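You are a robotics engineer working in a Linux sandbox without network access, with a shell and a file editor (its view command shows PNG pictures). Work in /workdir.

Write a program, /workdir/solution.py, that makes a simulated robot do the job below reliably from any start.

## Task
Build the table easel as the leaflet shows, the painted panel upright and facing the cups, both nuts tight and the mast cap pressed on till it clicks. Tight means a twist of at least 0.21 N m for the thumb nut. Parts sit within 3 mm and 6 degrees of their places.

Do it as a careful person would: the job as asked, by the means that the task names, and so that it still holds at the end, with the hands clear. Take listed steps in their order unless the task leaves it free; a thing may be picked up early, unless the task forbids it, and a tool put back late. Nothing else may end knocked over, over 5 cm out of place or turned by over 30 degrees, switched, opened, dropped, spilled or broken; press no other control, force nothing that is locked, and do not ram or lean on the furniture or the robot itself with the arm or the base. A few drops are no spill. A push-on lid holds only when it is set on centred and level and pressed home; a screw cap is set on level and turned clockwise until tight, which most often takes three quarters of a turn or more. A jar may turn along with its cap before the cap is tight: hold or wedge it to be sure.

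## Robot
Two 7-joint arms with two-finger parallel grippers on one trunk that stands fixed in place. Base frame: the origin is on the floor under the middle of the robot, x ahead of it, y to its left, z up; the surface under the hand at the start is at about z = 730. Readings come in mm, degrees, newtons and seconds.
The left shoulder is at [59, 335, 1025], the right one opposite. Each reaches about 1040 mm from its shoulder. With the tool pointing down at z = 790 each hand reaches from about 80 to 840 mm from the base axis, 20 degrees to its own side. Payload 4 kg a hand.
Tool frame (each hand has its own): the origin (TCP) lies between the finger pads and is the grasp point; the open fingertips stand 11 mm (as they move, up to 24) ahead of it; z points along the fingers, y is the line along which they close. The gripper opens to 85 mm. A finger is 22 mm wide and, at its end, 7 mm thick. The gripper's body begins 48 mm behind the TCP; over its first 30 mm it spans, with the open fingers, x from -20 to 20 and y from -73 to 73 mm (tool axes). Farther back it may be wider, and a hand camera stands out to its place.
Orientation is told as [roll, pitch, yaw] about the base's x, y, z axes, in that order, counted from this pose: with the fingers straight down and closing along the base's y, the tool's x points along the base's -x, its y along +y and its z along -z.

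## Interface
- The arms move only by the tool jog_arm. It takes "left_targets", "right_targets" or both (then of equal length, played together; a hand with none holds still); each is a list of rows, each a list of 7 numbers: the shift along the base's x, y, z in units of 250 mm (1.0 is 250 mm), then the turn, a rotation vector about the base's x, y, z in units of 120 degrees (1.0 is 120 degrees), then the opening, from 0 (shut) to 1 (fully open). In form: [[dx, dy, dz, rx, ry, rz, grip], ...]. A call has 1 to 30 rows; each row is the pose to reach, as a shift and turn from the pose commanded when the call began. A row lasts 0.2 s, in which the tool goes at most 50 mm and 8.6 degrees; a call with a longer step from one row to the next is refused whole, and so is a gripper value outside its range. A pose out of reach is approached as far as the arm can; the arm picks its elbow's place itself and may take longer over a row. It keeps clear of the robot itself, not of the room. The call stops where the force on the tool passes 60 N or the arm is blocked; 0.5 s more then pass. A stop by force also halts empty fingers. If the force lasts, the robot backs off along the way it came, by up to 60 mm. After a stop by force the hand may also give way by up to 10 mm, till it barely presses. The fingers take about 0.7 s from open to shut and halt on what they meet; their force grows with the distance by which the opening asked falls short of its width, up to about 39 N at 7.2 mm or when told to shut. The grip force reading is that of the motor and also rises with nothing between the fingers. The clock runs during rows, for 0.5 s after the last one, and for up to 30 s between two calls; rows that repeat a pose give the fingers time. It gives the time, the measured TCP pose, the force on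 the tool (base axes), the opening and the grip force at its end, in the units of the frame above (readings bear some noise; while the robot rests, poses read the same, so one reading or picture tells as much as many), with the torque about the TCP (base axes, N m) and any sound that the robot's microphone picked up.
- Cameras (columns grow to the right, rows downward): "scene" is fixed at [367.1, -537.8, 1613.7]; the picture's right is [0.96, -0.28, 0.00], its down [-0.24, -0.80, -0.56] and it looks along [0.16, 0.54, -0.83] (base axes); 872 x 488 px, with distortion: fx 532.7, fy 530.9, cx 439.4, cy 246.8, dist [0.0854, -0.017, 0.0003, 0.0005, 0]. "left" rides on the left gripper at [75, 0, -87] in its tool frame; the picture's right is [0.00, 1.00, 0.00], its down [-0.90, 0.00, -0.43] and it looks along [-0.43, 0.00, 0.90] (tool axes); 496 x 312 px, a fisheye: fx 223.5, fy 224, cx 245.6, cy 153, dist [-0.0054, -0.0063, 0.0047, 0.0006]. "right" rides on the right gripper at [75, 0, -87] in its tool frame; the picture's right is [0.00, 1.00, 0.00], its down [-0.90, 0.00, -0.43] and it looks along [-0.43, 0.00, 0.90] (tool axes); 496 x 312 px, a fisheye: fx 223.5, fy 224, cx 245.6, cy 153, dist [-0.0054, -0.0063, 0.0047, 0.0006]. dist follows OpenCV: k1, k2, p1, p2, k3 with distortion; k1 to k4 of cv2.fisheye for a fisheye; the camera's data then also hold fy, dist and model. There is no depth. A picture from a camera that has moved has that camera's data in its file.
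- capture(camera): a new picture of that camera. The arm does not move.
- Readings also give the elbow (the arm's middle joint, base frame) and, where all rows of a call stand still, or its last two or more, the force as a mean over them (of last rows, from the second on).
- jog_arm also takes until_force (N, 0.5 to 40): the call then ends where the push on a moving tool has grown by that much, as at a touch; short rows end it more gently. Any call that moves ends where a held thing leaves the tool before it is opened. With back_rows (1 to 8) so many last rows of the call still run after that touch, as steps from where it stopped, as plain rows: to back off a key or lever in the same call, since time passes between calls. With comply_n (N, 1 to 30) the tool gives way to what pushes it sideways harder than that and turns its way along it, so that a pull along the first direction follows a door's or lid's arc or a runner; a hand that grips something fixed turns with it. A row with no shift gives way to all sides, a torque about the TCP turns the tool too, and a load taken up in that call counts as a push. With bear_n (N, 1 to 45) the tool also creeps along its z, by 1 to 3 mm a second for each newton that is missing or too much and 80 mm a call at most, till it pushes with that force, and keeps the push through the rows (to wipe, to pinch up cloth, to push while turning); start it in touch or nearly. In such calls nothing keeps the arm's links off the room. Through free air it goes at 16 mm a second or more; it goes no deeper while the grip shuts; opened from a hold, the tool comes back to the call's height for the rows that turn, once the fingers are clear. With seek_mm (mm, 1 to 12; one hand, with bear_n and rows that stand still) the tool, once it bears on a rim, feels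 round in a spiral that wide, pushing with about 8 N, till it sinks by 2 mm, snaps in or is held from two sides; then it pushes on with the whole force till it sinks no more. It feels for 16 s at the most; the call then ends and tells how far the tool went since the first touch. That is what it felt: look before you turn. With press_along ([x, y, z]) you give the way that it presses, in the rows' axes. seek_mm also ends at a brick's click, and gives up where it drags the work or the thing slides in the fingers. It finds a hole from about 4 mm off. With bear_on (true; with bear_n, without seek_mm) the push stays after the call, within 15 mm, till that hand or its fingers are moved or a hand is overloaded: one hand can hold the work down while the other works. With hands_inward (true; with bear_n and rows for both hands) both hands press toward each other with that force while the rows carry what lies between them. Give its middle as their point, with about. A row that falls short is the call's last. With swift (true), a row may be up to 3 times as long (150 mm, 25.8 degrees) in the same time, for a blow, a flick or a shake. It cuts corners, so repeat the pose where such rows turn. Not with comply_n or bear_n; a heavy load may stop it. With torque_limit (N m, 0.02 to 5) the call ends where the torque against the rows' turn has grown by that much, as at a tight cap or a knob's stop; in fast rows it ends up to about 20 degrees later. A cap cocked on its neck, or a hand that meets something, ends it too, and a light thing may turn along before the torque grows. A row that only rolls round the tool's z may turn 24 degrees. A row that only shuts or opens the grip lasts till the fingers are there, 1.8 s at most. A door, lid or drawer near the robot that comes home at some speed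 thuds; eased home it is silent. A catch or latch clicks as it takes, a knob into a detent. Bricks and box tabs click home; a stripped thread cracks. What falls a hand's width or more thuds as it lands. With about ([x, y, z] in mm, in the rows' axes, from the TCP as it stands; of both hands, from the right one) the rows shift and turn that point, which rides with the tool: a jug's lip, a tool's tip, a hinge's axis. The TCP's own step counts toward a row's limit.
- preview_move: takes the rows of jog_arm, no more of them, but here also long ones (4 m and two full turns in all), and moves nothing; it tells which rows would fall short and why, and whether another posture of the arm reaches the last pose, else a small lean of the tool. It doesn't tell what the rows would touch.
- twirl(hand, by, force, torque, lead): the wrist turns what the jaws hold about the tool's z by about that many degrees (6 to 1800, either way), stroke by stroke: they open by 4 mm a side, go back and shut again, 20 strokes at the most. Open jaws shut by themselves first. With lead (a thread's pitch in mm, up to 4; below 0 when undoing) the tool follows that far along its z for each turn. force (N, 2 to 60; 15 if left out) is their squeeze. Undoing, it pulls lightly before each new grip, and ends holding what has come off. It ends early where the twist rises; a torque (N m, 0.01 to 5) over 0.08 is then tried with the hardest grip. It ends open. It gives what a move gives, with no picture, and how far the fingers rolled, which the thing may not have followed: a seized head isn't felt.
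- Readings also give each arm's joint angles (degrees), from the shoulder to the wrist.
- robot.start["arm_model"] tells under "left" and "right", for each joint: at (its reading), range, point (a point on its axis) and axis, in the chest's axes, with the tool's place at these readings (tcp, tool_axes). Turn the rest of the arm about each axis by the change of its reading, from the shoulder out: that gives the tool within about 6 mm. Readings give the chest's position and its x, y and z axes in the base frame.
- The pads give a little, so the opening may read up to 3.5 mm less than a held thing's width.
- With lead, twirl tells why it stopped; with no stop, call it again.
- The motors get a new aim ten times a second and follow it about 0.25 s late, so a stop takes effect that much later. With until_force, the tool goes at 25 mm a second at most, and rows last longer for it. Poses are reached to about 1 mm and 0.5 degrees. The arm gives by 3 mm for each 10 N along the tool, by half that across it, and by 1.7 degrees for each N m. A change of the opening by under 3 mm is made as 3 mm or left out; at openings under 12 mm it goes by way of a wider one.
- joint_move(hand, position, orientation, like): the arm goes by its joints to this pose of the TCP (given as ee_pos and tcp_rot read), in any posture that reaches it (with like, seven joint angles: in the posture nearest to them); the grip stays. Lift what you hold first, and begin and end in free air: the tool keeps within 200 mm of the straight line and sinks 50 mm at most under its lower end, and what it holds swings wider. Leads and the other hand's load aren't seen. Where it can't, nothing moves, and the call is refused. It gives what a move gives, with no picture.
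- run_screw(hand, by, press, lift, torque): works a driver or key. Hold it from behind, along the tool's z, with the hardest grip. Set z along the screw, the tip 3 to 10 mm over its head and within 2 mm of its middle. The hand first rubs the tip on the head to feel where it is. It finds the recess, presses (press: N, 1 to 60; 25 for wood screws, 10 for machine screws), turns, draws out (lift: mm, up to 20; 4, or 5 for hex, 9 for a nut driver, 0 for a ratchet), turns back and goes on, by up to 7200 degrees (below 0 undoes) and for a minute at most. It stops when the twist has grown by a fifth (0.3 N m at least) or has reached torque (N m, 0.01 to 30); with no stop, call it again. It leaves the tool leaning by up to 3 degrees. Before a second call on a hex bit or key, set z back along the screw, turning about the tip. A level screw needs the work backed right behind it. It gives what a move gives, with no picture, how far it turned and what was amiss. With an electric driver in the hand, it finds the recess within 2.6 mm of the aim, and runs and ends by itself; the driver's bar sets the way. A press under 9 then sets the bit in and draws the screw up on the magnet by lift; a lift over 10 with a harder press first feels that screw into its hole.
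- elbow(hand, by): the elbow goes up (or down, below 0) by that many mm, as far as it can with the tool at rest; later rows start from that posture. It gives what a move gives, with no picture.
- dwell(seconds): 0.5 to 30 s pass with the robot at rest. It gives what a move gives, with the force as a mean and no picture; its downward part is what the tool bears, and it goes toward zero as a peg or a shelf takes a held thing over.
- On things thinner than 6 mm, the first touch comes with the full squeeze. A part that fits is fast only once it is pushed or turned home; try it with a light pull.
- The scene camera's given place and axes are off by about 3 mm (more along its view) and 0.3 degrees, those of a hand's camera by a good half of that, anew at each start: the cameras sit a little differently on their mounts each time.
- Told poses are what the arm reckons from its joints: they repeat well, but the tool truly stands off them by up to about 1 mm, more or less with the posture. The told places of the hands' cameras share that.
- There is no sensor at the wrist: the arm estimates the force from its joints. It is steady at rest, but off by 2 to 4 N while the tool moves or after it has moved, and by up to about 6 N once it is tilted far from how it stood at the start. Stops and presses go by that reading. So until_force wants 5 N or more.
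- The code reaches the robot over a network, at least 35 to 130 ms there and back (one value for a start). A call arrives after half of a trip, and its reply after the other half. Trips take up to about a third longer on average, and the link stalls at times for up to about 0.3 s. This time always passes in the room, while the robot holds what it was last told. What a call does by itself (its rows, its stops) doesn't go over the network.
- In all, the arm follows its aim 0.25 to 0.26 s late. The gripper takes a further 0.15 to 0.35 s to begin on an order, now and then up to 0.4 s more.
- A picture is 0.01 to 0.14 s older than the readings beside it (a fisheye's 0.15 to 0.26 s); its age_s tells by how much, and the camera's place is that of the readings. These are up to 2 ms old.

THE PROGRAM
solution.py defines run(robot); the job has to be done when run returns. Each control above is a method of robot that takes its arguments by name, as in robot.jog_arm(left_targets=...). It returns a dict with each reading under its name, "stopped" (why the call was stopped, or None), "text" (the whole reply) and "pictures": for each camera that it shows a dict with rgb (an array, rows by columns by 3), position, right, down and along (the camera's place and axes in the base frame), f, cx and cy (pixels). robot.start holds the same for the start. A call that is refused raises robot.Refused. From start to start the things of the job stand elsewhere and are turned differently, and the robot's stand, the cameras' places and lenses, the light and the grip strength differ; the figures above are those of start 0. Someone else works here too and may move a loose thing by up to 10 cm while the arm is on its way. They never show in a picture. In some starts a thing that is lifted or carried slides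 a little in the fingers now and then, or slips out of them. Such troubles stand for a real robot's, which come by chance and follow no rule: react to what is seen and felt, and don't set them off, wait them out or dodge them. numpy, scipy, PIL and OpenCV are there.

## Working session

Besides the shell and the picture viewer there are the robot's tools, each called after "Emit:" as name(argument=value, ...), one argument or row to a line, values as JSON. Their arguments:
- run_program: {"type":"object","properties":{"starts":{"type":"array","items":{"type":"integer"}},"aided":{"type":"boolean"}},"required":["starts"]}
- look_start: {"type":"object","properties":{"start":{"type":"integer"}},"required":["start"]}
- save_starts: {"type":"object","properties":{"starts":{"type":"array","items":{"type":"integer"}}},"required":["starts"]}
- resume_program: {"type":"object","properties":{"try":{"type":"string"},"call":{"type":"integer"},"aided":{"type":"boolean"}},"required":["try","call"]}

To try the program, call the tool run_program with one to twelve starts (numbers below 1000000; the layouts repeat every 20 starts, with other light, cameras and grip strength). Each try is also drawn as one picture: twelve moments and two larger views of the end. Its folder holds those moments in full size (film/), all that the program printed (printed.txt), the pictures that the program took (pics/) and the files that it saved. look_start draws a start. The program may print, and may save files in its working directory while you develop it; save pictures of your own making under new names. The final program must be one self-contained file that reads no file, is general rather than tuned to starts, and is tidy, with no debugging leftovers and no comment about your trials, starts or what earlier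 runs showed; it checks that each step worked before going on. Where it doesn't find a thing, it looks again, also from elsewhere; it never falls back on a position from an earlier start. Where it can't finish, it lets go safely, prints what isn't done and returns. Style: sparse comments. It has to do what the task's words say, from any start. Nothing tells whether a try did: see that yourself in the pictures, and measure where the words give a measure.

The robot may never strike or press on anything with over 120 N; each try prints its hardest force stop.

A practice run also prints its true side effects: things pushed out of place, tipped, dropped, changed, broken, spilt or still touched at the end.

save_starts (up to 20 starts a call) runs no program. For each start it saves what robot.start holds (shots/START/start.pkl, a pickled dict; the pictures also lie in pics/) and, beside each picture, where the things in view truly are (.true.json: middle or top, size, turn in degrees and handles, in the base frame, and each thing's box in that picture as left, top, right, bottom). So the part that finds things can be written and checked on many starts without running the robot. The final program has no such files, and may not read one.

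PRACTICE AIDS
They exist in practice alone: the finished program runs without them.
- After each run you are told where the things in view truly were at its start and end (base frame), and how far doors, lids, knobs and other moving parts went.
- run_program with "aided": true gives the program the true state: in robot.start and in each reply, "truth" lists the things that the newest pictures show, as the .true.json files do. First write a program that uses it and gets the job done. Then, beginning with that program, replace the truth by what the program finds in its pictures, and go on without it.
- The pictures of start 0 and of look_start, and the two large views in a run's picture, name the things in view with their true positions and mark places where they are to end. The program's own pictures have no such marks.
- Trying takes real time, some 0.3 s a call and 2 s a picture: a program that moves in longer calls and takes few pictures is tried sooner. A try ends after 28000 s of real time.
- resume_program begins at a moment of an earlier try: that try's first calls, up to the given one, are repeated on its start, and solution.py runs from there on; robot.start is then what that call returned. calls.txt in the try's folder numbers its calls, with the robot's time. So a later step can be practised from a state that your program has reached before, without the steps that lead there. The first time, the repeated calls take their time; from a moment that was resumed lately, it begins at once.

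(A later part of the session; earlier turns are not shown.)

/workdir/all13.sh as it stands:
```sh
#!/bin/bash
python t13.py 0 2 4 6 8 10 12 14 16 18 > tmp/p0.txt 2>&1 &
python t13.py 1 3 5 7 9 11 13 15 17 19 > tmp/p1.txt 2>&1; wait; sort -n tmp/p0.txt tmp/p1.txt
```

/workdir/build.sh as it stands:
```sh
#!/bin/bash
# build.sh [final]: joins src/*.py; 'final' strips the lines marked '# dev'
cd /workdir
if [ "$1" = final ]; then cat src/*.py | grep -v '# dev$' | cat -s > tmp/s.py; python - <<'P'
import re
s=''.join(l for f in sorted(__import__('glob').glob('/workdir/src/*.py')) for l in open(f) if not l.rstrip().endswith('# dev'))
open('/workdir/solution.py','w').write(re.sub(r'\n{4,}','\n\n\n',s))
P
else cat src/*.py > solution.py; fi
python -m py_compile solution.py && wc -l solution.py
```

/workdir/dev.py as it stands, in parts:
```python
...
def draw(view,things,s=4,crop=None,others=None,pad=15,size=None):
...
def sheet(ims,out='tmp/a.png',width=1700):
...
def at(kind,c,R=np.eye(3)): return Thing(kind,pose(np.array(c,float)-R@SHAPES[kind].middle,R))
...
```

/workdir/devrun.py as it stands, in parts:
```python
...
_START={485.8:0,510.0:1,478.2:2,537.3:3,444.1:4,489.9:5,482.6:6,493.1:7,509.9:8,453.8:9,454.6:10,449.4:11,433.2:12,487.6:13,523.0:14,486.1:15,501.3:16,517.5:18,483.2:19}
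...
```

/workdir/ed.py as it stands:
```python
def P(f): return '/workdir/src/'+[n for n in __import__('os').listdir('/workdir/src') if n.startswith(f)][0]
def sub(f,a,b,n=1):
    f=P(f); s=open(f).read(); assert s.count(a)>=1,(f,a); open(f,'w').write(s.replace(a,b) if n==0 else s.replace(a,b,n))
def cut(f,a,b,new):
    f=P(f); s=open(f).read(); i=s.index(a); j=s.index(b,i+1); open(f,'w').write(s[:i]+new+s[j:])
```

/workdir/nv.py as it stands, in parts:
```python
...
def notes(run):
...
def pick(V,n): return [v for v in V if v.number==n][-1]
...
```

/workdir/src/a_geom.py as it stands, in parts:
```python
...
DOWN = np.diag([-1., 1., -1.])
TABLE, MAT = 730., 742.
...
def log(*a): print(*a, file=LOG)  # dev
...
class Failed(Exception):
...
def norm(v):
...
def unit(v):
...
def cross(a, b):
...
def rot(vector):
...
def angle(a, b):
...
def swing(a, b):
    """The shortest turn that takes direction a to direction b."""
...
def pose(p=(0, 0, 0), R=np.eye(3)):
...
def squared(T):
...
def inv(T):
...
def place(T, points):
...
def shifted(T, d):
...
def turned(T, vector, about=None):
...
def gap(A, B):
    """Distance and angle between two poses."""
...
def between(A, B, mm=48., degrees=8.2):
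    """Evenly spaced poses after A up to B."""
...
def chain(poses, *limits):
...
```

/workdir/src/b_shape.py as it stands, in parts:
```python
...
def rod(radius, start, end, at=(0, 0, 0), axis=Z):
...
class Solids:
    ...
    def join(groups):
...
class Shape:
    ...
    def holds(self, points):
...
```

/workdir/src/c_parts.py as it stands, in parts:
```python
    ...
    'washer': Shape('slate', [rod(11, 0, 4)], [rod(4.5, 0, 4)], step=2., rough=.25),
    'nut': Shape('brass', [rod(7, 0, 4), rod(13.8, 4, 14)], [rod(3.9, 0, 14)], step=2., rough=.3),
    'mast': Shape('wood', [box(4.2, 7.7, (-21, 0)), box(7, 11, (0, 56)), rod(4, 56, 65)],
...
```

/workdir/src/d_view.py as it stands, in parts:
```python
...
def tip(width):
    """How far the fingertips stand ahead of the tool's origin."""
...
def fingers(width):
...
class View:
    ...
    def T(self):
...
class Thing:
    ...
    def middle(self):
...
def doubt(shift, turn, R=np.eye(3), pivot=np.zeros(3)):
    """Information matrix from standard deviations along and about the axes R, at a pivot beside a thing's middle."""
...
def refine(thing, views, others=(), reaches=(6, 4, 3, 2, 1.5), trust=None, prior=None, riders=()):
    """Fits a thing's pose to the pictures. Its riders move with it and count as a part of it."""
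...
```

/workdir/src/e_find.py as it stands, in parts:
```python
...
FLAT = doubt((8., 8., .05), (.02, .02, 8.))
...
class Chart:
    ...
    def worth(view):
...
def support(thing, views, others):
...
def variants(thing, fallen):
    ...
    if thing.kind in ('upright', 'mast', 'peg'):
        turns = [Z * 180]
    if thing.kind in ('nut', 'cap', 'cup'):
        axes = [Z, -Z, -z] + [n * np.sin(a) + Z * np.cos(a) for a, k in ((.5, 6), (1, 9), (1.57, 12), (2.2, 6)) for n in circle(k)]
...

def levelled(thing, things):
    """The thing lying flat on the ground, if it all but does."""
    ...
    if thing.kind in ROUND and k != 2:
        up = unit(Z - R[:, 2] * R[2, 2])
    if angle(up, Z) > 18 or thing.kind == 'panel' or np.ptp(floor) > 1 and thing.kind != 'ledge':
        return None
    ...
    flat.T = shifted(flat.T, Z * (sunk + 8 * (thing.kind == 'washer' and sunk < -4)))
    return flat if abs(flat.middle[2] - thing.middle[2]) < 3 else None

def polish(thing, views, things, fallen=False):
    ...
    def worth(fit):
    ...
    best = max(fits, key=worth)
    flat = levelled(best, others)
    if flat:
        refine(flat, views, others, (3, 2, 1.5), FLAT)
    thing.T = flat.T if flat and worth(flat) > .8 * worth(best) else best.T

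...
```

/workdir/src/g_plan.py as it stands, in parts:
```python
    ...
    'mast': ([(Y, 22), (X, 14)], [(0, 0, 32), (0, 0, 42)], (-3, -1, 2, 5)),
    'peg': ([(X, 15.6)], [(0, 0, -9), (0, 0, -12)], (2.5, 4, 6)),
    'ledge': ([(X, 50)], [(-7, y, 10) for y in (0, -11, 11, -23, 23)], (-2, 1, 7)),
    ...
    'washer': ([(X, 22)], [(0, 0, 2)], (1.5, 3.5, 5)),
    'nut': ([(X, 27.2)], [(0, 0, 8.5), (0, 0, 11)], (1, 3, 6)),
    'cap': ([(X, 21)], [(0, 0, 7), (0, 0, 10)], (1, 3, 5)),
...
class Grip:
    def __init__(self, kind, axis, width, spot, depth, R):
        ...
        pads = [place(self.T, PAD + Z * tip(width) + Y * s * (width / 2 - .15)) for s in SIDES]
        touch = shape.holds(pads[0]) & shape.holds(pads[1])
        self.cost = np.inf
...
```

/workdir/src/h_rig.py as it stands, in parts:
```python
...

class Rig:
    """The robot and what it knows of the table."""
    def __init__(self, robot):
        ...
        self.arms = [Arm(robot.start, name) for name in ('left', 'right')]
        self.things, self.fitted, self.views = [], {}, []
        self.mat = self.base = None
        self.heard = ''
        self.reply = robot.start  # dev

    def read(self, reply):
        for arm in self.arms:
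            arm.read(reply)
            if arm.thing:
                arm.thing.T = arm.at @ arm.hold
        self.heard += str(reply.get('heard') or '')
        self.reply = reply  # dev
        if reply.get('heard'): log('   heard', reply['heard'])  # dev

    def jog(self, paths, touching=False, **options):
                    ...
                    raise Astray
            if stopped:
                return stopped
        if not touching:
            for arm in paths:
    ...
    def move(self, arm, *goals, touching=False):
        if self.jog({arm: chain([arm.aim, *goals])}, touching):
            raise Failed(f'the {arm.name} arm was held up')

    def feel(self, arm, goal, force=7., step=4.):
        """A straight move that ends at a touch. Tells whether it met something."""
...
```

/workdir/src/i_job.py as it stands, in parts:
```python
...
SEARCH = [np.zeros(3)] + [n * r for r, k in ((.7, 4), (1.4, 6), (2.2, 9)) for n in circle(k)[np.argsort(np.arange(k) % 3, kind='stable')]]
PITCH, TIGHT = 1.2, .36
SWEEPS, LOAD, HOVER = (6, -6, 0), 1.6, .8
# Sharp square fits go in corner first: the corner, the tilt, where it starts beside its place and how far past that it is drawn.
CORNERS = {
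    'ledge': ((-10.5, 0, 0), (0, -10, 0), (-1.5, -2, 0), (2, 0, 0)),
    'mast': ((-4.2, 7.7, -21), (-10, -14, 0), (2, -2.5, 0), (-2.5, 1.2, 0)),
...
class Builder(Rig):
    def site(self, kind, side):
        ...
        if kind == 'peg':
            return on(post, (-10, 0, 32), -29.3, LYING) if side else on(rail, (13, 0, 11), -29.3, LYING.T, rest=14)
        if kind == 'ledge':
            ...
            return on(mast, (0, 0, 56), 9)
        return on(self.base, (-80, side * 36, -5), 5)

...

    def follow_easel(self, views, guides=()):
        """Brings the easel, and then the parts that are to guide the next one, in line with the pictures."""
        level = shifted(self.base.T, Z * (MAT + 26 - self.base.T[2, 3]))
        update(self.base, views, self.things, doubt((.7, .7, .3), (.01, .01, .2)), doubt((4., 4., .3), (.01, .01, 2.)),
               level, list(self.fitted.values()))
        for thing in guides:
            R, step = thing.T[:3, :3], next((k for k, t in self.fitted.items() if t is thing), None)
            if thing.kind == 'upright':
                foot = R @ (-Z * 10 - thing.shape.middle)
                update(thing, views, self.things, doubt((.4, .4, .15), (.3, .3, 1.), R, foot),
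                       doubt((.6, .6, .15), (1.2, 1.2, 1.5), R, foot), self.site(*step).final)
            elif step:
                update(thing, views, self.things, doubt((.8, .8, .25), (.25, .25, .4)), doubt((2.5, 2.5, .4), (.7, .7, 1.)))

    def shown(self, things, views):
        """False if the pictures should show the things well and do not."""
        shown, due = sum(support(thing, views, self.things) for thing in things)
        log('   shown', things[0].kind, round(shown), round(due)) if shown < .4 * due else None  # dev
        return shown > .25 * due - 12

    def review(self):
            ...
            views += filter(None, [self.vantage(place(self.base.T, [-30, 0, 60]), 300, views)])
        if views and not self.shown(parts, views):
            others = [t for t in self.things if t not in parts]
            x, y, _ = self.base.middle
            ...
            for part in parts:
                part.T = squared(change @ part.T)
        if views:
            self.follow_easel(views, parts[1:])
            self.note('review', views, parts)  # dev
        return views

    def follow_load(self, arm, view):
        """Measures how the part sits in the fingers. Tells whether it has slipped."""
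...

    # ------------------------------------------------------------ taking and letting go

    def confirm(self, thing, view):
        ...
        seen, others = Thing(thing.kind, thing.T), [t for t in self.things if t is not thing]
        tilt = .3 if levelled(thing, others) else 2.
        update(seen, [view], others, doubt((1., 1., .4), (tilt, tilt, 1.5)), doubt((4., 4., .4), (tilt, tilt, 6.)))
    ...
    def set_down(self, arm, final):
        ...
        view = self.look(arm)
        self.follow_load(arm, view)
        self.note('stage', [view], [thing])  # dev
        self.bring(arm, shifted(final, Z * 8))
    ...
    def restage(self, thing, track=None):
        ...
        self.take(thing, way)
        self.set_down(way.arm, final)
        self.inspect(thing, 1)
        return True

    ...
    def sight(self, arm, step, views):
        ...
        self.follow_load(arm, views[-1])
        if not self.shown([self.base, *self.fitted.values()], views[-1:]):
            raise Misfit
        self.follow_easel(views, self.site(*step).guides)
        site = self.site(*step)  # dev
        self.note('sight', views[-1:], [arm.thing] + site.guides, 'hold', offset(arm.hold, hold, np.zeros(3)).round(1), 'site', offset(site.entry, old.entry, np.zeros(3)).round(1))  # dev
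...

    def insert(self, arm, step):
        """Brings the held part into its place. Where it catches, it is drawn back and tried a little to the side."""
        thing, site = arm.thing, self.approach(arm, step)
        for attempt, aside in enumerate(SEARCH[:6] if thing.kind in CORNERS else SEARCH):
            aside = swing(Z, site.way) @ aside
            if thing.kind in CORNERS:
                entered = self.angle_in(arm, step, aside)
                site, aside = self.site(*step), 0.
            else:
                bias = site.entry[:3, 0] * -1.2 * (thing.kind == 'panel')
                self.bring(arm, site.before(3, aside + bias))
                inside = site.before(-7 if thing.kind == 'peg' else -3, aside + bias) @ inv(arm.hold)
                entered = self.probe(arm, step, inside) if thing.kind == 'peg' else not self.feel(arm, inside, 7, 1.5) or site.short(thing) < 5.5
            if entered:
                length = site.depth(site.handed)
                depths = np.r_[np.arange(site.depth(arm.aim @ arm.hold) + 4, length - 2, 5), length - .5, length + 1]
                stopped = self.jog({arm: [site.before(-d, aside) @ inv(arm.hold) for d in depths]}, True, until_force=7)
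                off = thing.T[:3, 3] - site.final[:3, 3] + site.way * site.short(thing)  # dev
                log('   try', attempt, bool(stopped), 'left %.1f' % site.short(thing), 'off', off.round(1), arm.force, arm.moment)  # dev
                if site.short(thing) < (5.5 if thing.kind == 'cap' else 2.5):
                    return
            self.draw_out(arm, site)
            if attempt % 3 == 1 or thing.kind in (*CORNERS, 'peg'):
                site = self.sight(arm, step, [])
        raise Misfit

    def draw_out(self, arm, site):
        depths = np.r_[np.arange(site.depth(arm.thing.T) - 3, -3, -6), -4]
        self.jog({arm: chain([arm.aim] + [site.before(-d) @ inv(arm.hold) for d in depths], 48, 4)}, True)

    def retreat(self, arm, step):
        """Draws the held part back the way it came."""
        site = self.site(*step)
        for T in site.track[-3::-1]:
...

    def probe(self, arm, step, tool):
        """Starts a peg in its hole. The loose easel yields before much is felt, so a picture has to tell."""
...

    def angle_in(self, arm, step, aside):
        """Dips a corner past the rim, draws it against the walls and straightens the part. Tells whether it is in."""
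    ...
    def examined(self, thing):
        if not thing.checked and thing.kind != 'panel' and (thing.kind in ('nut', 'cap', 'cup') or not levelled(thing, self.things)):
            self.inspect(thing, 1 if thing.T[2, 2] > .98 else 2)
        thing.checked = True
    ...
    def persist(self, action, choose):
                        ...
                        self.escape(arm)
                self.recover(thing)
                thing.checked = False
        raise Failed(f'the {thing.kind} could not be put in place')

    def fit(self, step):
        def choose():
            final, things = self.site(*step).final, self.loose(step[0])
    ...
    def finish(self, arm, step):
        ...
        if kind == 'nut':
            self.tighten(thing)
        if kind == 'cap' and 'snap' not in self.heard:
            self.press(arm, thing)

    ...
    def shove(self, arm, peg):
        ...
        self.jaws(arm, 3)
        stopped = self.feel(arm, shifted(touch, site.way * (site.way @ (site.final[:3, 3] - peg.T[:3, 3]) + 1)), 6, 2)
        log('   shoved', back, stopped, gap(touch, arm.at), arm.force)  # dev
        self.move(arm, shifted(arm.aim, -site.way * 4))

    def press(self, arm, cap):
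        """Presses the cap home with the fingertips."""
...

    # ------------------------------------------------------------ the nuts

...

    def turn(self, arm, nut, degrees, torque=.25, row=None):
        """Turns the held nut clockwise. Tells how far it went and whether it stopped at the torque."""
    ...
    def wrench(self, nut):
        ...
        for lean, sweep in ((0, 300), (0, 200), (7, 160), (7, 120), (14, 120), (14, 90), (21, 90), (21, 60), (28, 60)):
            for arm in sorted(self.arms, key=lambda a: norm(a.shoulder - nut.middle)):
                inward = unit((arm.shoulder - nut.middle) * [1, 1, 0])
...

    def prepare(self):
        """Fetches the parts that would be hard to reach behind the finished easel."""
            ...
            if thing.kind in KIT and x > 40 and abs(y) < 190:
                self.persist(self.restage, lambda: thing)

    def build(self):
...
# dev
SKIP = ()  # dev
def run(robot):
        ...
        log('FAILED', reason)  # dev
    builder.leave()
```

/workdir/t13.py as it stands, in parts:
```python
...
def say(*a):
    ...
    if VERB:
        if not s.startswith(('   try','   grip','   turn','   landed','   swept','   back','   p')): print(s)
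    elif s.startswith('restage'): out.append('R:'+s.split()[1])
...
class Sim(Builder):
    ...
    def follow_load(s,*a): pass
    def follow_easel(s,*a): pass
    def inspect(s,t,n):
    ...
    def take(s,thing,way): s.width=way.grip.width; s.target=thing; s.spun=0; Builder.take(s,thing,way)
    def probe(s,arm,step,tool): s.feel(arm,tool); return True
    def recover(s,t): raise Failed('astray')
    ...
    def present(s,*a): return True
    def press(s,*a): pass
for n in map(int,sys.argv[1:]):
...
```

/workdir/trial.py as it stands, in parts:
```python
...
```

```bash
cd /workdir; python - <<'E'
from ed import *
cut('i','    def follow_load(self, arm, view):','    # ------------------------------------------------------------ taking and letting go','''    def follow_load(self, arm, view, slide=3.):
        """Measures how the part sits in the fingers."""
        thing, R = arm.thing, arm.at[:3, :3]
        pinch = place(arm.at, Z * (tip(arm.plan.grip.width) - 6))
        # The hand's own camera cannot tell how a peg or a washer tilts.
        tilt = 1. if thing.kind in ('peg', 'washer') else 7.
        near = doubt((.5, .2, .5), (.3, .6, .3), R, pinch - thing.middle)
        far = doubt((slide, .2, slide), (.4, tilt, .5), R, pinch - thing.middle)
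        jumps = [turned(thing.T, R[:, 1] * a, pinch) for a in (-18, -8, 8, 18) if tilt > 1]
        jumps += [shifted(thing.T, R @ n * 5) for n in (X, -X, Z, -Z) if slide > 1 and thing.kind != 'washer']
        slipped = update(thing, [view], self.things, near, far, arm.at @ arm.seat, jumps=jumps)
        arm.hold = inv(arm.at) @ thing.T
        if slipped:
            arm.seat = arm.hold

''')
cut('i','    def probe(self, arm, step, tool):','    def angle_in(','''    def yielded(self, site, view, most):
        """How far a peg's hole has given way, by a picture."""
        guide = site.guides[0]
        others = [t for t in self.things if t is not guide]
        fits = [Thing(guide.kind, shifted(guide.T, site.way * d)) for d in np.arange(-1, most + 2, 2)]
        for fit in fits:
            refine(fit, [view], others, (5, 3, 2, 1.5), doubt((1.5, 1.5, .4), (.5, 1.5, 1.), self.base.T[:3, :3], site.entry[:3, 3] - guide.middle))
        best = max(fits, key=lambda fit: np.dot(support(fit, [view], others), (1, -.3)))
        return site.way @ ((best.T @ inv(guide.T) @ site.entry)[:3, 3] - site.entry[:3, 3])

    def probe(self, arm, site, depth, aside):
        """Pushes a peg so far into its hole. The loose easel yields before much is felt, so a picture has to tell if it went."""
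        before = arm.force  # dev
        stopped = self.feel(arm, site.before(-depth, aside) @ inv(arm.hold), 6, 2)
        view = self.look(arm)
        gone = site.depth(arm.thing.T) - self.yielded(site, view, min(depth, 14))
        self.note('probe', [view], [arm.thing, *site.guides], stopped, 'depth %.1f of %.1f/%.1f' % (gone, site.depth(arm.thing.T), depth), arm.force - before)  # dev
        return gone > depth - 7

''')
sub('i',"return on(post, (-10, 0, 32), -29.3, LYING) if side else on(rail, (13, 0, 11), -29.3, LYING.T, rest=14)","return on(post, (-10, 0, 32), -30, LYING) if side else on(rail, (13, 0, 13.2), -30, LYING.T, rest=14)")
sub('i',"return on(self.base, (-80, side * 36, -5), 5)","return on(self.base, (-80, side * 36, -8), 8)")
E
cat > t28.py <<'E'
import dev
from nv import *
dev.log=lambda *a: None
class R: pass
for run in sys.argv[1:]:
    V=notes(run); st=pickle.load(open('shots/0/start.pkl','rb')); r=R(); r.start=st; out=[]
    for k,v in enumerate(V):
        b=v.before
        if not b or v.tag!='probe': continue
        B=Builder(r); B.things=[Thing(k,squared(T)) for k,T in b['things']]; B.fitted={k:B.things[i] for k,i in b['fitted'].items()}; B.mat,B.base=B.things[:2]
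        t=B.things[b['held']]; step=('peg',0) if ('mast',0) in B.fitted else ('peg',1 if t.middle[1]>B.base.middle[1] else -1)
        s=B.site(*step); g=s.guides[0]; f=lambda v:np.array(min([q for q in v.truth if g.kind in q['name']],key=lambda q:norm(g.middle-q['centre']))['centre'])
        out.append('%d:%.1f/%.0f'%(v.number,B.yielded(s,v,11),(f(v)-f(V[k-1]))@s.way))
    print(run,*out[:26])
E
python t28.py 017_start5 017_start7 017_start4 017_start15 016_start1 016_start4 016_start7
```

```text
017_start5 71:3.8/4 73:3.5/3 75:7.1/7 77:7.0/7 79:4.7/5 81:7.0/7 83:6.2/6 92:7.3/8 94:2.9/3 96:3.4/4 98:5.4/6 100:6.7/6 102:3.4/3 104:7.4/7 106:5.8/5 108:5.5/5 110:3.5/3 112:4.6/4 114:1.5/2
017_start7 66:4.7/5 68:1.1/1 70:0.5/0
017_start4 61:6.4/6 72:5.8/7 74:5.7/7 76:6.9/7 78:6.1/7 80:5.6/6 82:5.9/7 84:6.2/7 86:6.2/7 88:6.5/7 90:5.5/6 92:6.1/7 94:6.1/7 96:6.0/7 98:5.7/7 100:5.8/7 102:6.7/7 104:6.0/6 106:5.7/6 108:6.7/6 110:6.1/6 119:6.4/7 121:5.8/7 123:5.2/6 125:7.5/8 127:7.3/8
017_start15 26:-0.9/4 28:6.5/3 30:6.5/9
016_start1 23:3.3/0 28:2.7/0
016_start4 23:0.9/0 28:1.0/0
016_start7 23:1.7/0 28:2.6/0
```

```bash
cd /workdir; python - <<'E'
from ed import *
sub('i',"""        guide = site.guides[0]
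        others""","""        guide = site.guides[0] if site.guides[0].kind == 'rail' else self.base
        others""")
E
python t28.py  017_start15 016_start1 016_start4 016_start7 015_start1 015_start7; python nv.py 016_start1 23,28 500 200
```

```text
017_start15 26:-0.0/4 28:2.3/3 30:4.3/9
016_start1 23:0.2/0 28:0.6/0
016_start4 23:0.3/0 28:-0.1/0
016_start7 23:-0.2/0 28:0.3/0
015_start1
015_start7
```

View /workdir/tmp/a.png

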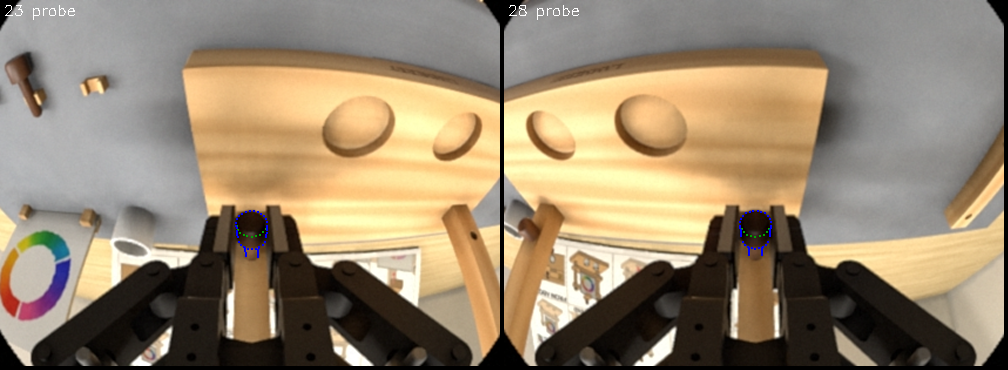

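```bash
cd /workdir; cat > t29.py <<'E'
import dev
from nv import *
dev.log=lambda *a: None
class R: pass
rng=np.random.default_rng(0); P=[];Q=[]
for run in sys.argv[1:]:
    V=notes(run); st=pickle.load(open('shots/0/start.pkl','rb')); r=R(); r.start=st; out=[]
    V=[v for v in V if v.before and v.tag in('sight','done')]
    for v in V[:26]+V[26::6]:
        b=v.before; res=[]
        for d in (0,rng.uniform(15,100)):
            B=Builder(r); B.things=[Thing(k,squared(T)) for k,T in b['things']]; B.fitted={k:B.things[i] for k,i in b['fitted'].items()}; B.mat,B.base=B.things[:2]
            parts=[B.base,*B.fitted.values()]; a=rng.uniform(0,7)
            for t in parts: t.T=shifted(t.T,np.array([np.cos(a),np.sin(a),0])*d)
            s0,d0=sum(support(t,[v],B.things) for t in parts)
            B.follow_easel([v]); s,due=sum(support(t,[v],B.things) for t in parts)
            res.append((s/max(due,1),due,s0/max(d0,1),tint(B.base,[v],B.things)))
        P.append(res[0]+(v.number,)); Q.append(res[1])
P=np.array(P);Q=np.array(Q)
print('present low'); print(P[np.argsort(P[:,0])[:10]]); print('absent high'); print(Q[np.argsort(-Q[:,0])[:14]]); print(len(P),np.quantile(P[:,0],[.1,.5]),np.quantile(Q[:,0],[.5,.75,.9]))
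E
time python t29.py 017_start5 017_start7 017_start4 017_start15 017_start1
```

```text
present low
[[   0.3  1306.4     0.15    0.93   31.  ]
 [   0.45 1352.31    0.39    0.84  129.  ]
 [   0.52  822.46    0.52    0.89   99.  ]
 [   0.52 1597.33    0.43    0.73   93.  ]
 [   0.52  823.81    0.46    0.     46.  ]
 [   0.54 1575.79    0.56    0.73  105.  ]
 [   0.55 1117.89    0.52    0.79   65.  ]
 [   0.57  781.23    0.4     0.97   46.  ]
 [   0.57  713.65    0.59    0.9    18.  ]
 [   0.59 1641.64    0.6     0.96  109.  ]]
absent high
[[   0.55  119.44    0.14    0.  ]
 [   0.39  261.97    0.39    0.63]
 [   0.34  960.99    0.27    0.82]
 [   0.33  294.88    0.31    0.77]
 [   0.32  900.35    0.31    0.  ]
 [   0.31  244.19    0.21    0.84]
 [   0.31   72.      0.25    0.  ]
 [   0.3   996.      0.28    0.  ]
 [   0.29  427.46    0.23    0.  ]
 [   0.27 1225.16    0.17    0.91]
 [   0.26 1082.47    0.24    0.66]
 [   0.26  707.11    0.12    0.65]
 [   0.25  259.99    0.17    0.71]
 [   0.25  843.45    0.23    0.  ]]
126 [0.61 0.74] [0.15 0.2  0.25]
real	0m18.021s
user	0m17.794s
sys	0m0.224s
```

```bash
cd /workdir; python - <<'E'
from ed import *
sub('i',"""PITCH, TIGHT = 1.2, .36
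SWEEPS, LOAD, HOVER = (6, -6, 0), 1.6, .8
""","""PECKS = (0, .6, -.6, 1.2, -1.2, .3, -.3, .9, -.9, 1.7, -1.7)
# The thread's pitch, the height of a tight nut on its post, and more turning than it takes to get there.
PITCH, SEAT, RUN = 1.2, 172., 2900.
""")
sub('i',"'ledge': ((-10.5, 0, 0), (0, -10, 0), (-1.5, -2, 0), (2, 0, 0)),","'ledge': ((-10.5, 0, 0), (0, -10, 0), (-1.5, 2.5, 0), (2, 0, 0)),")
cut('i','    def follow_easel(','        for thing in guides:','''    def follow_easel(self, views, guides=()):
        """Brings the easel, and then the parts that are to guide the next one, in line with the pictures. False if it is not there."""
        parts = [self.base, *self.fitted.values()]
        poses, level = [part.T for part in parts], shifted(self.base.T, Z * (MAT + 26 - self.base.T[2, 3]))
        update(self.base, views, self.things, doubt((.7, .7, .3), (.01, .01, .2)), doubt((4., 4., .3), (.01, .01, 2.)), level, parts[1:])
        if not self.shown(parts, views[-1:]):
            for part, T in zip(parts, poses):
                part.T = T
            return False
''')
sub('i',"""                update(thing, views, self.things, doubt((.8, .8, .25), (.25, .25, .4)), doubt((2.5, 2.5, .4), (.7, .7, 1.)))
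""","""                update(thing, views, self.things, doubt((.8, .8, .25), (.25, .25, .4)), doubt((2.5, 2.5, .4), (.7, .7, 1.)))
        return True
""")
sub('i',"""if shown < .4 * due else None  # dev
        return shown > .25 * due - 12""","""if shown < .45 * due else None  # dev
        return shown > .36 * due - 12""")
sub('i',"""        if views and not self.shown(parts, views):
            others""","""        if views and not self.follow_easel(views, parts[1:]):
            others""")
sub('i',"""                part.T = squared(change @ part.T)
        if views:
            self.follow_easel(views, parts[1:])
            self.note('review', views, parts)  # dev
""","""                part.T = squared(change @ part.T)
            self.follow_easel(views, parts[1:])
        self.note('review', views, parts)  # dev
""")
sub('i',"""        if not self.shown([self.base, *self.fitted.values()], views[-1:]):
            raise Misfit
        self.follow_easel(views, self.site(*step).guides)
""","""        if not self.follow_easel(views, self.site(*step).guides):
            self.note('no easel', views[-1:], [self.base])  # dev
            raise Misfit
""")
cut('i','    def insert(self, arm, step):','    def draw_out(','''    def insert(self, arm, step):
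        """Brings the held part into its place. Where it catches, it is drawn back and tried a little to the side."""
        kind, site = step[0], self.approach(arm, step)
        for attempt, aside in enumerate(SEARCH[:5] if kind in (*CORNERS, 'peg') else SEARCH):
            aside = swing(Z, site.way) @ aside
            if kind == 'peg':
                self.bring(arm, site.before(3, 2 * aside))
                if all(self.probe(arm, site, depth, 2 * aside) for depth in (11, site.depth(site.handed) + 1)):
                    return
            elif kind in CORNERS:
                if self.angle_in(arm, step, aside) and self.slide_home(arm, self.site(*step), 0.):
                    return
            else:
                bias = site.entry[:3, 0] * -1.2 * (kind == 'panel')
                self.bring(arm, site.before(3, aside + bias))
                caught = self.feel(arm, site.before(-3, aside + bias) @ inv(arm.hold), 7, 1.5)
                log('   caught %.1f' % site.depth(arm.thing.T), arm.force) if caught else None  # dev
                if (not caught or site.short(arm.thing) < 5.5) and self.slide_home(arm, site, aside):
                    return
            self.draw_out(arm, site)
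            if attempt % 3 == 1 or kind in (*CORNERS, 'peg'):
                site = self.sight(arm, step, [])
        raise Misfit

    def slide_home(self, arm, site, aside):
        thing, length = arm.thing, site.depth(site.handed)
        depths = np.r_[np.arange(site.depth(arm.aim @ arm.hold) + 4, length - 2, 5), length - .5, length + 1]
        stopped = self.jog({arm: [site.before(-d, aside) @ inv(arm.hold) for d in depths]}, True, until_force=7)
        off = thing.T[:3, 3] - site.final[:3, 3] + site.way * site.short(thing)  # dev
        log('   home', bool(stopped), 'left %.1f' % site.short(thing), 'off', off.round(1), arm.force, arm.moment)  # dev
        return site.short(thing) < (5.5 if thing.kind == 'cap' else 2.5)

''')
sub('i',"        return gone > depth - 7\n","        return gone > depth - (7 if site.guides[0].kind == 'rail' else 4)\n")
cut('i','    def angle_in(','        view = self.look(arm)\n        self.follow_load(arm, view)\n        ends','''    def peck(self, arm, site, tilted):
        """Sets the tilted ledge down at other and other places along it, till both posts drop into its holes. Gives that shift."""
        top, centre, shift = site.depth(arm.thing.T), 0., site.aside
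        for second in (False, True):
            for y in PECKS[second:]:
                depth, start, shift = site.depth(arm.thing.T) - 1.3, shift, site.entry[:3, :3] @ [-1.5, centre + y, 0]
                self.jog({arm: [tilted(depth, start)] * 2 + [tilted(depth, shift)]}, True)
                self.feel(arm, tilted(top + 7, shift), 5, 1.)
                top, sunk = min(top, site.depth(arm.thing.T)), site.depth(arm.thing.T) - top
                log('   peck %.1f %.1f sunk %.1f' % (centre + y, (arm.thing.T[:3, 3] - site.entry[:3, 3]) @ site.entry[:3, 1], sunk), arm.force, arm.moment)  # dev
                if sunk > 2.5:
                    return shift
                # One post is in and now leans along with the ledge.
                if sunk > 1 and not second:
                    centre += y
                    break

    def angle_in(self, arm, step, aside):
        """Dips a corner past the rim, draws it against the walls and straightens the part. Tells whether it is in."""
        site, thing = self.site(*step), arm.thing

        def tool(depth, shift):
            return site.before(-depth, aside + shift) @ inv(arm.hold)

        def tilted(depth, shift):
            return shifted(tool(0, shift), site.way * depth)

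        def creep(*poses, **options):
            return self.jog({arm: chain([arm.aim, *poses], 1.5, 2)}, True, **options)

        self.move(arm, tool(-4, site.aside))
        self.move(arm, tool(-2, site.aside))
        stopped = self.feel(arm, tilted(6, site.aside), 5, .7)
        log('   landed', stopped, '%.1f' % site.depth(thing.T), '%.1f' % site.depth(arm.aim @ arm.hold), arm.force, arm.moment)  # dev
        shift = self.peck(arm, site, tilted) if thing.kind == 'ledge' else site.aside
        if shift is None:
            return False
        past = site.past + site.entry[:3, 1] * (site.entry[:3, 1] @ shift) * (thing.kind == 'ledge')
        arm.hold = inv(arm.at) @ shifted(thing.T, site.way * (DIPS[thing.kind] - site.depth(thing.T)))
        depth = DIPS[thing.kind] - .8
        creep(tilted(depth, shift), tilted(depth, past))
        log('   drawn %.1f' % site.depth(thing.T), arm.force, arm.moment)  # dev
        if thing.kind == 'ledge':
            stopped = creep(tool(5, past), tool(12, past - site.past * .7), until_force=7)
        else:
            stopped = creep(shifted(tool(3.5, past), site.way * (depth - 3)), tool(7, past / 2), until_force=7)
''')
sub('i',"""        self.follow_load(arm, view)
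        ends""","""        self.follow_load(arm, view, .5 if thing.kind == 'ledge' else 3.)
        ends""")
sub('i',"""        if not thing.checked and thing.kind != 'panel' and (thing.kind in ('nut', 'cap', 'cup') or not levelled(thing, self.things)):
            self.inspect(thing, 1 if thing.T[2, 2] > .98 else 2)""","""        doubtful = thing.fallen or thing.kind in ('nut', 'cap', 'cup') or not levelled(thing, self.things)
        if doubtful and not thing.checked and thing.kind != 'panel':
            self.inspect(thing, 1 if thing.T[2, 2] > .98 and not thing.fallen else 2)""")
sub('i',"""                self.recover(thing)
                thing.checked = False
""","""                self.recover(thing)
                thing.checked = False
            except Blocked:
                log('blocked')  # dev
                self.leave()
""")
sub('i',"""(site.way @ (site.final[:3, 3] - peg.T[:3, 3]) + 1)), 6, 2)""","""(site.way @ (site.final[:3, 3] - peg.T[:3, 3]) + 6)), 6, 2)""")
sub('i',"self.move(arm, shifted(arm.aim, -site.way * 4))","self.move(arm, shifted(arm.aim, -site.way * 10))")
cut('i','    def press(self, arm, cap):','    # ------------------------------------------------------------ the nuts','''    def overhead(self, point, lean, yaws):
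        """The arms, the nearer first, with tool axes that lean so far toward the shoulder over a point."""
        for arm in sorted(self.arms, key=lambda a: norm(a.shoulder - point)):
            inward = unit((arm.shoulder - point) * [1, 1, 0])
            axes = [rot(cross(Z, inward) * lean) @ swing(-X, inward) @ rot(Z * yaw) @ DOWN for yaw in yaws]
            if arm.stretch(pose(point + Z * 20, axes[0])) < REACH:
                yield from ((arm, R) for R in axes)

    def press(self, cap):
        """Presses the cap home with the fingertips."""
        top = place(cap.T, Z * sum(cap.shape.dome))
        for arm, R in itertools.chain(*(self.overhead(top + Z * 15, lean, (0, 180)) for lean in range(0, 36, 7))):
            tool = pose(top - R[:, 2] * tip(3), R)
            self.use(arm)
            if self.travel(arm, shifted(tool, Z * 30), [tool]):
                break
        else:
            raise Failed('the cap is out of reach')
        self.jaws(arm, 3)
        for force in (15, 28, 40):
            self.move(arm, shifted(tool, Z * 10))
            self.feel(arm, shifted(tool, -Z * 20), force, 2.5)
            log('   pressed', arm.at[2, 3] - tool[2, 3], arm.force)  # dev
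            if 'snap' in self.heard:
                break
        self.move(arm, arm.within_reach(shifted(tool, Z * 40)))
        self.note('pressed', [self.look(arm)], [cap])  # dev
        if 'snap' not in self.heard:
            self.faults.append('the cap has not clicked')

''')
sub('i',"self.press(arm, thing)","self.press(thing)")
cut('i','            for arm in sorted(self.arms, key=lambda a: norm(a.shoulder - nut.middle)):','    def prepare(self):','''            for arm, R in self.overhead(nut.middle, lean, (0, 180) if lean else range(0, 360, 20)):
                tool = turned(pose(place(nut.T, Z * 8.5) - R[:, 2] * (tip(27) - 4), R), Z * sweep / 2, nut.middle)
                q = arm.route(arm.q, arm.aim, backed(tool, 25), hand_balls(38), self.room(arm, nut), [tool])[1]
                if q is not None and len(self.stroke(arm, q, tool, nut, sweep)[0]) * (8 if lean else 23) >= sweep:
                    log('   wrench', arm.name, lean, sweep)  # dev
                    return arm, tool, sweep
        raise Failed('a nut is out of reach')

    def tighten(self, nut, post):
        """Runs a nut down stroke by stroke, and goes on till the hardest grip turns it no farther."""
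        self.use(min(self.arms, key=lambda a: norm(a.shoulder - nut.middle)))
        arm, first, sweep = self.wrench(nut)
        self.use(arm)
        arm.grip, total, stops = 38, 0., 0
        self.reach(arm, backed(first, 25))
        self.feel(arm, first)
        for _ in range(70):
            self.jaws(arm, 0)
            went, stopped = self.turn(arm, nut, sweep)
            total, stops = total + went, stops + 1 if stopped and went < 100 else 0
            sink = min(PITCH * went / 360, (nut.T @ pose() - post.T)[2, 3] - SEAT)
            nut.T, first = shifted(nut.T, -Z * sink), shifted(first, -Z * sink)
            self.jaws(arm, 38)
            back = self.stroke(arm, arm.q, arm.aim, nut, -went)[0]
            self.jog({arm: [shifted(T, Z * (first[2, 3] - T[2, 3])) for T in back] + [first]})
            if total > RUN or stops > 1 and total > RUN / 2 or total > NUTSTOP:  # dev
                break  # dev
            if total > RUN or stops > 1 and total > RUN / 2:
                break
        nut.T = shifted(nut.T, Z * (post.T[2, 3] + SEAT - nut.T[2, 3]))
        self.snug(arm, nut, first, sweep)
        self.jog({arm: between(arm.aim, withdrawn(arm, arm.aim))})
        self.note('tight', [self.look(arm)], [nut], total)  # dev

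    def snug(self, arm, nut, first, sweep):
        pass

''')
sub('i',"(nut.T @ pose() - post.T)[2, 3] - SEAT","nut.T[2, 3] - post.T[2, 3] - SEAT")
sub('i',"def turn(self, arm, nut, degrees, torque=.25, row=None):","def turn(self, arm, nut, degrees, torque=.3, row=None):")
sub('i',"self.tighten(thing)","self.tighten(thing, self.fitted['upright', step[1]])")
sub('i',"""                self.persist(self.restage, lambda: thing)
""","""                with contextlib.suppress(Failed):
                    self.persist(self.restage, lambda: thing)
""")
sub('i',"""            self.views = []
        self.review()
""","""            self.views = []
        views = self.review()
        self.faults += [f'the {thing.kind} is not seen in its place' for thing in self.fitted.values() if not self.shown([thing], views)]
""")
sub('i',"""        for arm in self.arms:
            for action in (self.put_back, self.escape):
                with contextlib.suppress(Failed, Astray):
                    if arm.thing:
                        action(arm)
            with contextlib.suppress(Failed, self.robot.Refused):
                self.park(arm)
""","""        for arm in self.arms if self.mat else ():
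            for action in (self.put_back, self.escape):
                with contextlib.suppress(Failed, Astray, self.robot.Refused):
                    if arm.thing:
                        action(arm)
            with contextlib.suppress(Failed, self.robot.Refused):
                self.park(arm)
""")
cut('i',"SKIP = ()  # dev","    builder.leave()",'''SKIP, NUTSTOP = (), 1e9  # dev
def run(robot):
    exec(open('/workdir/trial.py').read(), globals(), dict(robot=robot))  # dev
    builder = Builder(robot)
    try:
        builder.build()
    except (Failed, robot.Refused) as reason:
        left = dict.fromkeys(kind for kind, side in STEPS if (kind, side) not in builder.fitted)
        builder.faults.append(f'{reason}; still to fit: {", ".join(left) or "nothing"}')
''')
sub('i',"    builder.leave()","""    builder.leave()
    log('END', builder.reply['t'], builder.faults)  # dev
    for fault in builder.faults:
        print('Not done:', fault)""")
sub('h',"""class Rig:""","""class Blocked(Failed):
    \"\"\"An arm was held up on its way.\"\"\"


class Rig:""")
sub('h',"self.things, self.fitted, self.views = [], {}, []","self.things, self.fitted, self.views, self.faults = [], {}, [], []")
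sub('h',"""            raise Failed(f'the {arm.name} arm was held up')

    def feel""","""            raise Blocked(f'the {arm.name} arm was held up')

    def feel""")
sub('h',"""        if stopped:
            raise Failed(f'the {arm.name} arm was held up')
        return True""","""        if stopped and stopped != 'out of reach':
            raise Blocked(f'the {arm.name} arm was held up')
        return not stopped""")
sub('e',"""        turns = [Z * 180]
""","""        turns = [Z * 180] + [z * 90] * fallen
""")
sub('e',"def levelled(thing, things):","def levelled(thing, things, fallen=False):")
sub('e',"""        up = unit(Z - R[:, 2] * R[2, 2])
""","""        # Without its cradle a peg rests on its tip.
        up = unit(unit(Z - R[:, 2] * R[2, 2]) - R[:, 2] * .14 * (thing.kind == 'peg' and (fallen or thing.fallen)))
""")
sub('e',"flat = levelled(best, others)","flat = levelled(best, others, fallen)")
sub('i',"tilt = .3 if levelled(thing, others) else 2.","tilt = .3 if levelled(thing, others) else 2.")
sub('i',"""        self.set_down(way.arm, final)
        self.inspect(thing, 1)""","""        self.set_down(way.arm, final)
        thing.fallen |= thing.kind == 'peg'
        self.inspect(thing, 1)""")
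E
grep -n "class Failed" src/*.py; grep -n 'nut' runs/017_start7/log.txt | head -8 | cut -c1-200
```

```text
src/a_geom.py:20:class Failed(Exception):
13:nut (0.75, 0.95, 632, -249, 748, 0, True) (0.6, 0.61, 538, -337, 743, 90, False) (0.6, 0.65, 538, -337, 743, 90, True) (0.51, 0.46, 539, -331, 745, 94, False)
76:== ('nut', -1) t=168.4 cpu=23 mem=174
80:177 inspect #[34] nut m0.82 e[ 0.8  0.4 -3.4] t0/0
81:plan ('nut', -1) right w27.2 [0.  0.  8.5] c18.1 (z[ 0.2  0.1 -1. ] x[-0.9 -0.2 -0.3] s499) (z[ 0.2  0.1 -1. ] x[-0.8 -0.5 -0.3] s662) (41.2, 41.2)
83:181 take #[35] nut m0.79 e[ 3.2  1.3 -3.1] t1/0 [ 2.4  0.9  0.3  0.7  0.3 -0. ]
86:190 sight #[36] nut m0.69 e[ 3.1  2.  -3. ] t0/1 upright m0.54 e[0.8 1.6 0.1] t0/0 hold [-1.2 -0.2 -0.8  0.  -0.5  0. ] site [-1.1  0.5  0.2  0.   0.   0. ]
87:192 sight #[37] nut m0.73 e[ 2.7  2.7 -2.4] t1/1 upright m0.71 e[ 0.4  0.5 -0. ] t0/0 hold [-0.2  0.2 -0.1  0.1  0.7 -0. ] site [-0.9 -1.3 -0.1  0.   0.   0. ]
90:202 sight #[38] nut m0.72 e[ 2.6  2.9 -2.1] t0/1 upright m0.78 e[1.  0.8 0. ] t0/0 hold [-0.1 -0.1  0.  -0.  -0.2  0. ] site [1.  0.3 0.  0.  0.  0. ]
```

```bash
cd /workdir; cat > t26.py <<'E'
from nv import *
V=notes('017_start7'); v=pick(V,34); t=v.focus[0]; print(t.middle,[q['centre'] for q in v.truth if 'nut' in q['name']], v.T[:3,3]); ims=[draw(v,[t],size=400)]
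others=[q for q in v.things if q is not t]
f=Thing('nut',shifted(t.T,Z*(749-t.middle[2]))); refine(f,[v],others,(5,3,2,1.5),FLAT); print(f.middle,support(t,[v],others),support(f,[v],others)); ims.append(draw(v,[f],size=400))
sheet(ims)
E
python t26.py
```

```text
[ 633.75 -248.57  745.6 ] [[539.0, -338.0, 744.0], [633.0, -249.0, 749.0]] [ 584.62 -219.14  882.25]
[ 632.46 -247.8   749.  ] [188.9  210.45] [156.75 227.85]
```

View /workdir/tmp/a.png

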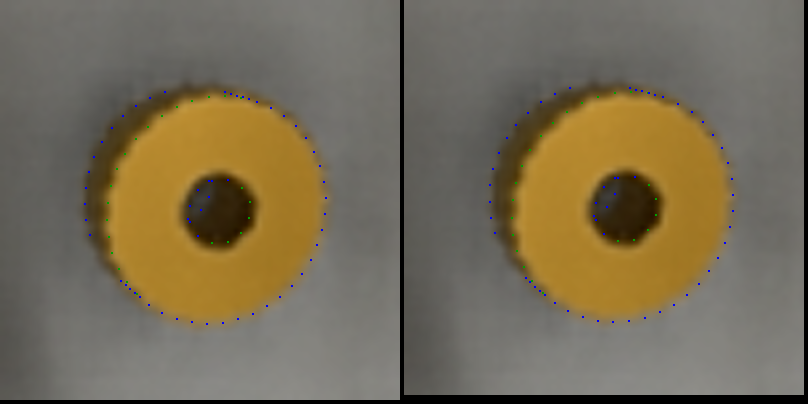

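```bash
cd /workdir; python - <<'E'
from ed import *
sub('c',"rod(13.8, 4, 14)","rod(13.55, 4, 14)")
sub('e',"return flat if abs(flat.middle[2] - thing.middle[2]) < 3 else None","return flat if -3 < flat.middle[2] - thing.middle[2] < (3 if thing.kind == 'washer' else 6) else None")
sub('e',"thing.T = flat.T if flat and worth(flat) > .8 * worth(best) else best.T","thing.T = flat.T if flat and (worth(flat) > .8 * worth(best) or gap(flat.T, best.T)[1] < 3) else best.T")
sub('g',"'nut': ([(X, 27.2)]","'nut': ([(X, 27.2)]")
sub('g',"touch = shape.holds(pads[0]) & shape.holds(pads[1])","touch = shape.holds(pads[0]) & shape.holds(pads[1])")
sub('g',"'peg': ([(X, 15.6)]","'peg': ([(X, 15.2)]")
sub('g',"'nut': ([(X, 27.2)]","'nut': ([(X, 26.7)]")
E
python - <<'E'
import os; os.chdir('/workdir')
from dev import *
for k in HOLDS: print(k,len(grips(k)),round(min(g.cost for g in grips(k)),1),end='; ')
E
cat devrun.py; cat all10.sh
```

```text
upright 1316 4.8; mast 1536 3.7; peg 281 12.7; ledge 1724 5.5; rail 620 5.0; washer 124 25.7; nut 288 11.9; cap 239 12.1; cup 192 4.9; panel 214 10.8; clamp 432 5.1; # exec'd at the beginning of run() in dev builds: state dumps, tracebacks
import pickle as _pk, traceback as _tb, time as _tm, resource as _rs
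_START={485.8:0,510.0:1,478.2:2,537.3:3,444.1:4,489.9:5,482.6:6,493.1:7,509.9:8,453.8:9,454.6:10,449.4:11,433.2:12,487.6:13,523.0:14,486.1:15,501.3:16,517.5:18,483.2:19}
def _dump(b,tag):
    st=dict(t=b.reply['t'],things=[(t.kind,t.T,t.checked,t.fallen) for t in b.things],fitted={k:b.things.index(t) for k,t in b.fitted.items() if t in b.things},
        arms=[(a.aim,a.grip,a.mount.error,a.mount.grey,a.mount.patch) for a in b.arms],shots=getattr(b,'shots',-1))
    with open('states.pkl','ab') as f: _pk.dump((tag,st),f)
def _load(b,path,tag):
    with open(path,'rb') as f:
        while True:
            k,st=_pk.load(f)
            if k==tag: break
    b.things=[]
    for kind,T,c,fa in st['things']:
        t=Thing(kind,T); t.checked,t.fallen=c,fa; b.things.append(t)
    b.fitted={k:b.things[i] for k,i in st['fitted'].items()}; b.mat,b.base=b.things[:2]
    for a,(aim,g,e,grey,patch) in zip(b.arms,st['arms']): a.aim,a.grip,a.mount.error,a.mount.grey,a.mount.patch=aim,g,e,grey,patch
    b.shots=st['shots']
_fit0=Builder.fit
def _fit(s,step):
    _dump(s,step); log('== %s t=%.1f cpu=%.0f mem=%d'%(step,s.reply['t'],_tm.process_time(),_rs.getrusage(0).ru_maxrss/1024)); return _fit0(s,step)
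Builder.fit=_fit
_build0=Builder.build
def _build(s):
    try: return _build0(s)
    except Failed: raise
    except Exception: log(_tb.format_exc()); raise Failed('crash')
Builder.build=_build
(python t10.py 0 1 2 3 4 5 6 7 8 9 > tmp/o1.txt 2>&1 &  python t10.py 10 11 12 13 14 15 16 17 18 19 > tmp/o2.txt 2>&1; wait); cat tmp/o1.txt tmp/o2.txt | sed "s/, /,/g; s/'//g; s/\[(61[01],5[456],76[78],0)\]//; s/L \[[^]]*\]//; s/blk \[(57[0-3],42[678],74[12],0)\]//"
```

```bash
cd /workdir; sed -i 's/def follow_easel(s,\*a): pass/def follow_easel(s,*a): return True/; s/def probe(s,arm,step,tool): s.feel(arm,tool); return True/def yielded(s,*a): return 0./; s/    def press(s,\*a): pass/    def snug(s,*a): pass/' t13.py; sed -i "s/'   swept'/'   home','   drawn'/" t13.py
cat > exp_nut.py <<'E'
def _yaw(s,arm,nut):
    r=s.robot.capture(camera=arm.name); T=r.get('truth') or []
    return [(q['name'][-3:],q['yaw'],q['centre'][2]) for q in T if ('nut' in q['name'] or 'upright' in q['name']) and norm((nut.middle-q['centre'])[:2])<15]
def _twirl(s,arm,nut,**k):
    r=s.robot.twirl(hand=arm.name,**k); s.read(r); arm.aim=arm.at
    log('      twirl',k,round(r['t']),_yaw(s,arm,nut),[l for l in r['text'].split('\n') if l.startswith(('fingers','strokes','stopped'))],arm.at[2,3]); return r['stopped']
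def _snug(s,arm,nut,first,sweep):
    log('      yaw',_yaw(s,arm,nut),s.reply[arm.name+'_grasp_force'])
    if angle(first[:3,2],-Z)>1: return
    s.jog({arm:s.stroke(arm,arm.q,arm.aim,nut,sweep/2)[0]})
    if NUTSTOP<1e8:
        for _ in range(2):
            if _twirl(s,arm,nut,by=900,force=15,torque=.05,lead=1.2): break
        for t in (.1,.15,.2,.25,.3,.4): _twirl(s,arm,nut,by=40,force=60,torque=t)
        s.jaws(arm,38)
        for _ in range(3):
            s.jog({arm:s.stroke(arm,arm.q,arm.aim,nut,-70)[0]}); s.jaws(arm,0); g=s.reply[arm.name+'_grasp_force']; s.turn(arm,nut,70,3.); s.jaws(arm,38); log('      own',g,_yaw(s,arm,nut))
    else:
        for _ in range(3):
            if _twirl(s,arm,nut,by=40,force=60,torque=.25): break
    s.jaws(arm,38)
Builder.snug=_snug
E
cat > trial.py <<'E'
G=globals(); exec(open('/workdir/devrun.py').read(), G)
n=_START.get(round(robot.start['left_ee_pos'][0],1))
log('start',n)
if n in (1,4,15): G['SKIP']=('ledge','panel',('peg',-1),('peg',1),'clamp','cup'); G['NUTSTOP']=1500
exec(open('/workdir/exp_nut.py').read(), G)
E
./build.sh; time ./all13.sh
```

```text
2224 solution.py
0 [50.  0.] t758 p86 u4 cpu8 HIT:ledge HIT:clamp HIT:cap
1 [0. 0.] t719 p88 u2 cpu9 HIT:ledge HIT:cap
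2 [  0. 100.] t730 p90 u3 cpu10 R:cup R:upright HIT:ledge FAIL:rail0(there is no way to take ) HIT:clamp
3 [-50. 100.] t756 p91 u1 cpu10 R:upright HIT:ledge HIT:clamp
4 [-100. -100.] t755 p89 u3 cpu9 R:peg HIT:ledge HIT:cap
5 [-50.   0.] t765 p91 u2 cpu14 R:upright HIT:ledge HIT:cap
6 [-50.   0.] t737 p90 u2 cpu9 R:upright HIT:ledge HIT:clamp HIT:cap
7 [50. 50.] t767 p89 u2 cpu10 HIT:ledge w0/200 HIT:clamp
8 [-50. -50.] t755 p91 u4 cpu4 R:cup HIT:ledge HIT:cap
9 [ 50. 100.] t767 p92 u3 cpu6 R:cup HIT:ledge SHORT HIT:clamp HIT:cap
10 [-100.  100.] t787 p93 u2 cpu10 R:upright HIT:ledge
11 [-50. -50.] t743 p90 u5 cpu5 R:cup HIT:ledge HIT:clamp HIT:cap
12 [-50.   0.] t747 p89 u4 cpu11 R:upright HIT:ledge HIT:clamp HIT:cap
13 [50. 50.] t774 p88 u2 cpu11 HIT:ledge w0/200
14 [100. -50.] t1098 p93 u6 cpu8 R:upright HIT:ledge w7/120 w7/120 HIT:clamp HIT:cap
15 [0. 0.] t735 p88 u4 cpu7 HIT:ledge HIT:cap
16 [100.  50.] t871 p88 u1 cpu6 R:cup HIT:ledge w14/90 HIT:cap
17 [50. 50.] t771 p86 u2 cpu6 HIT:ledge w0/200 HIT:clamp HIT:cap
18 [ 0. 50.] t799 p93 u1 cpu13 R:upright R:upright HIT:ledge SHORT HIT:cap
19 [-50. 100.] t835 p96 u3 cpu12 R:cup R:upright R:upright HIT:ledge SHORT HIT:clamp HIT:cap
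real	1m35.545s
user	3m8.062s
sys	0m0.256s
```

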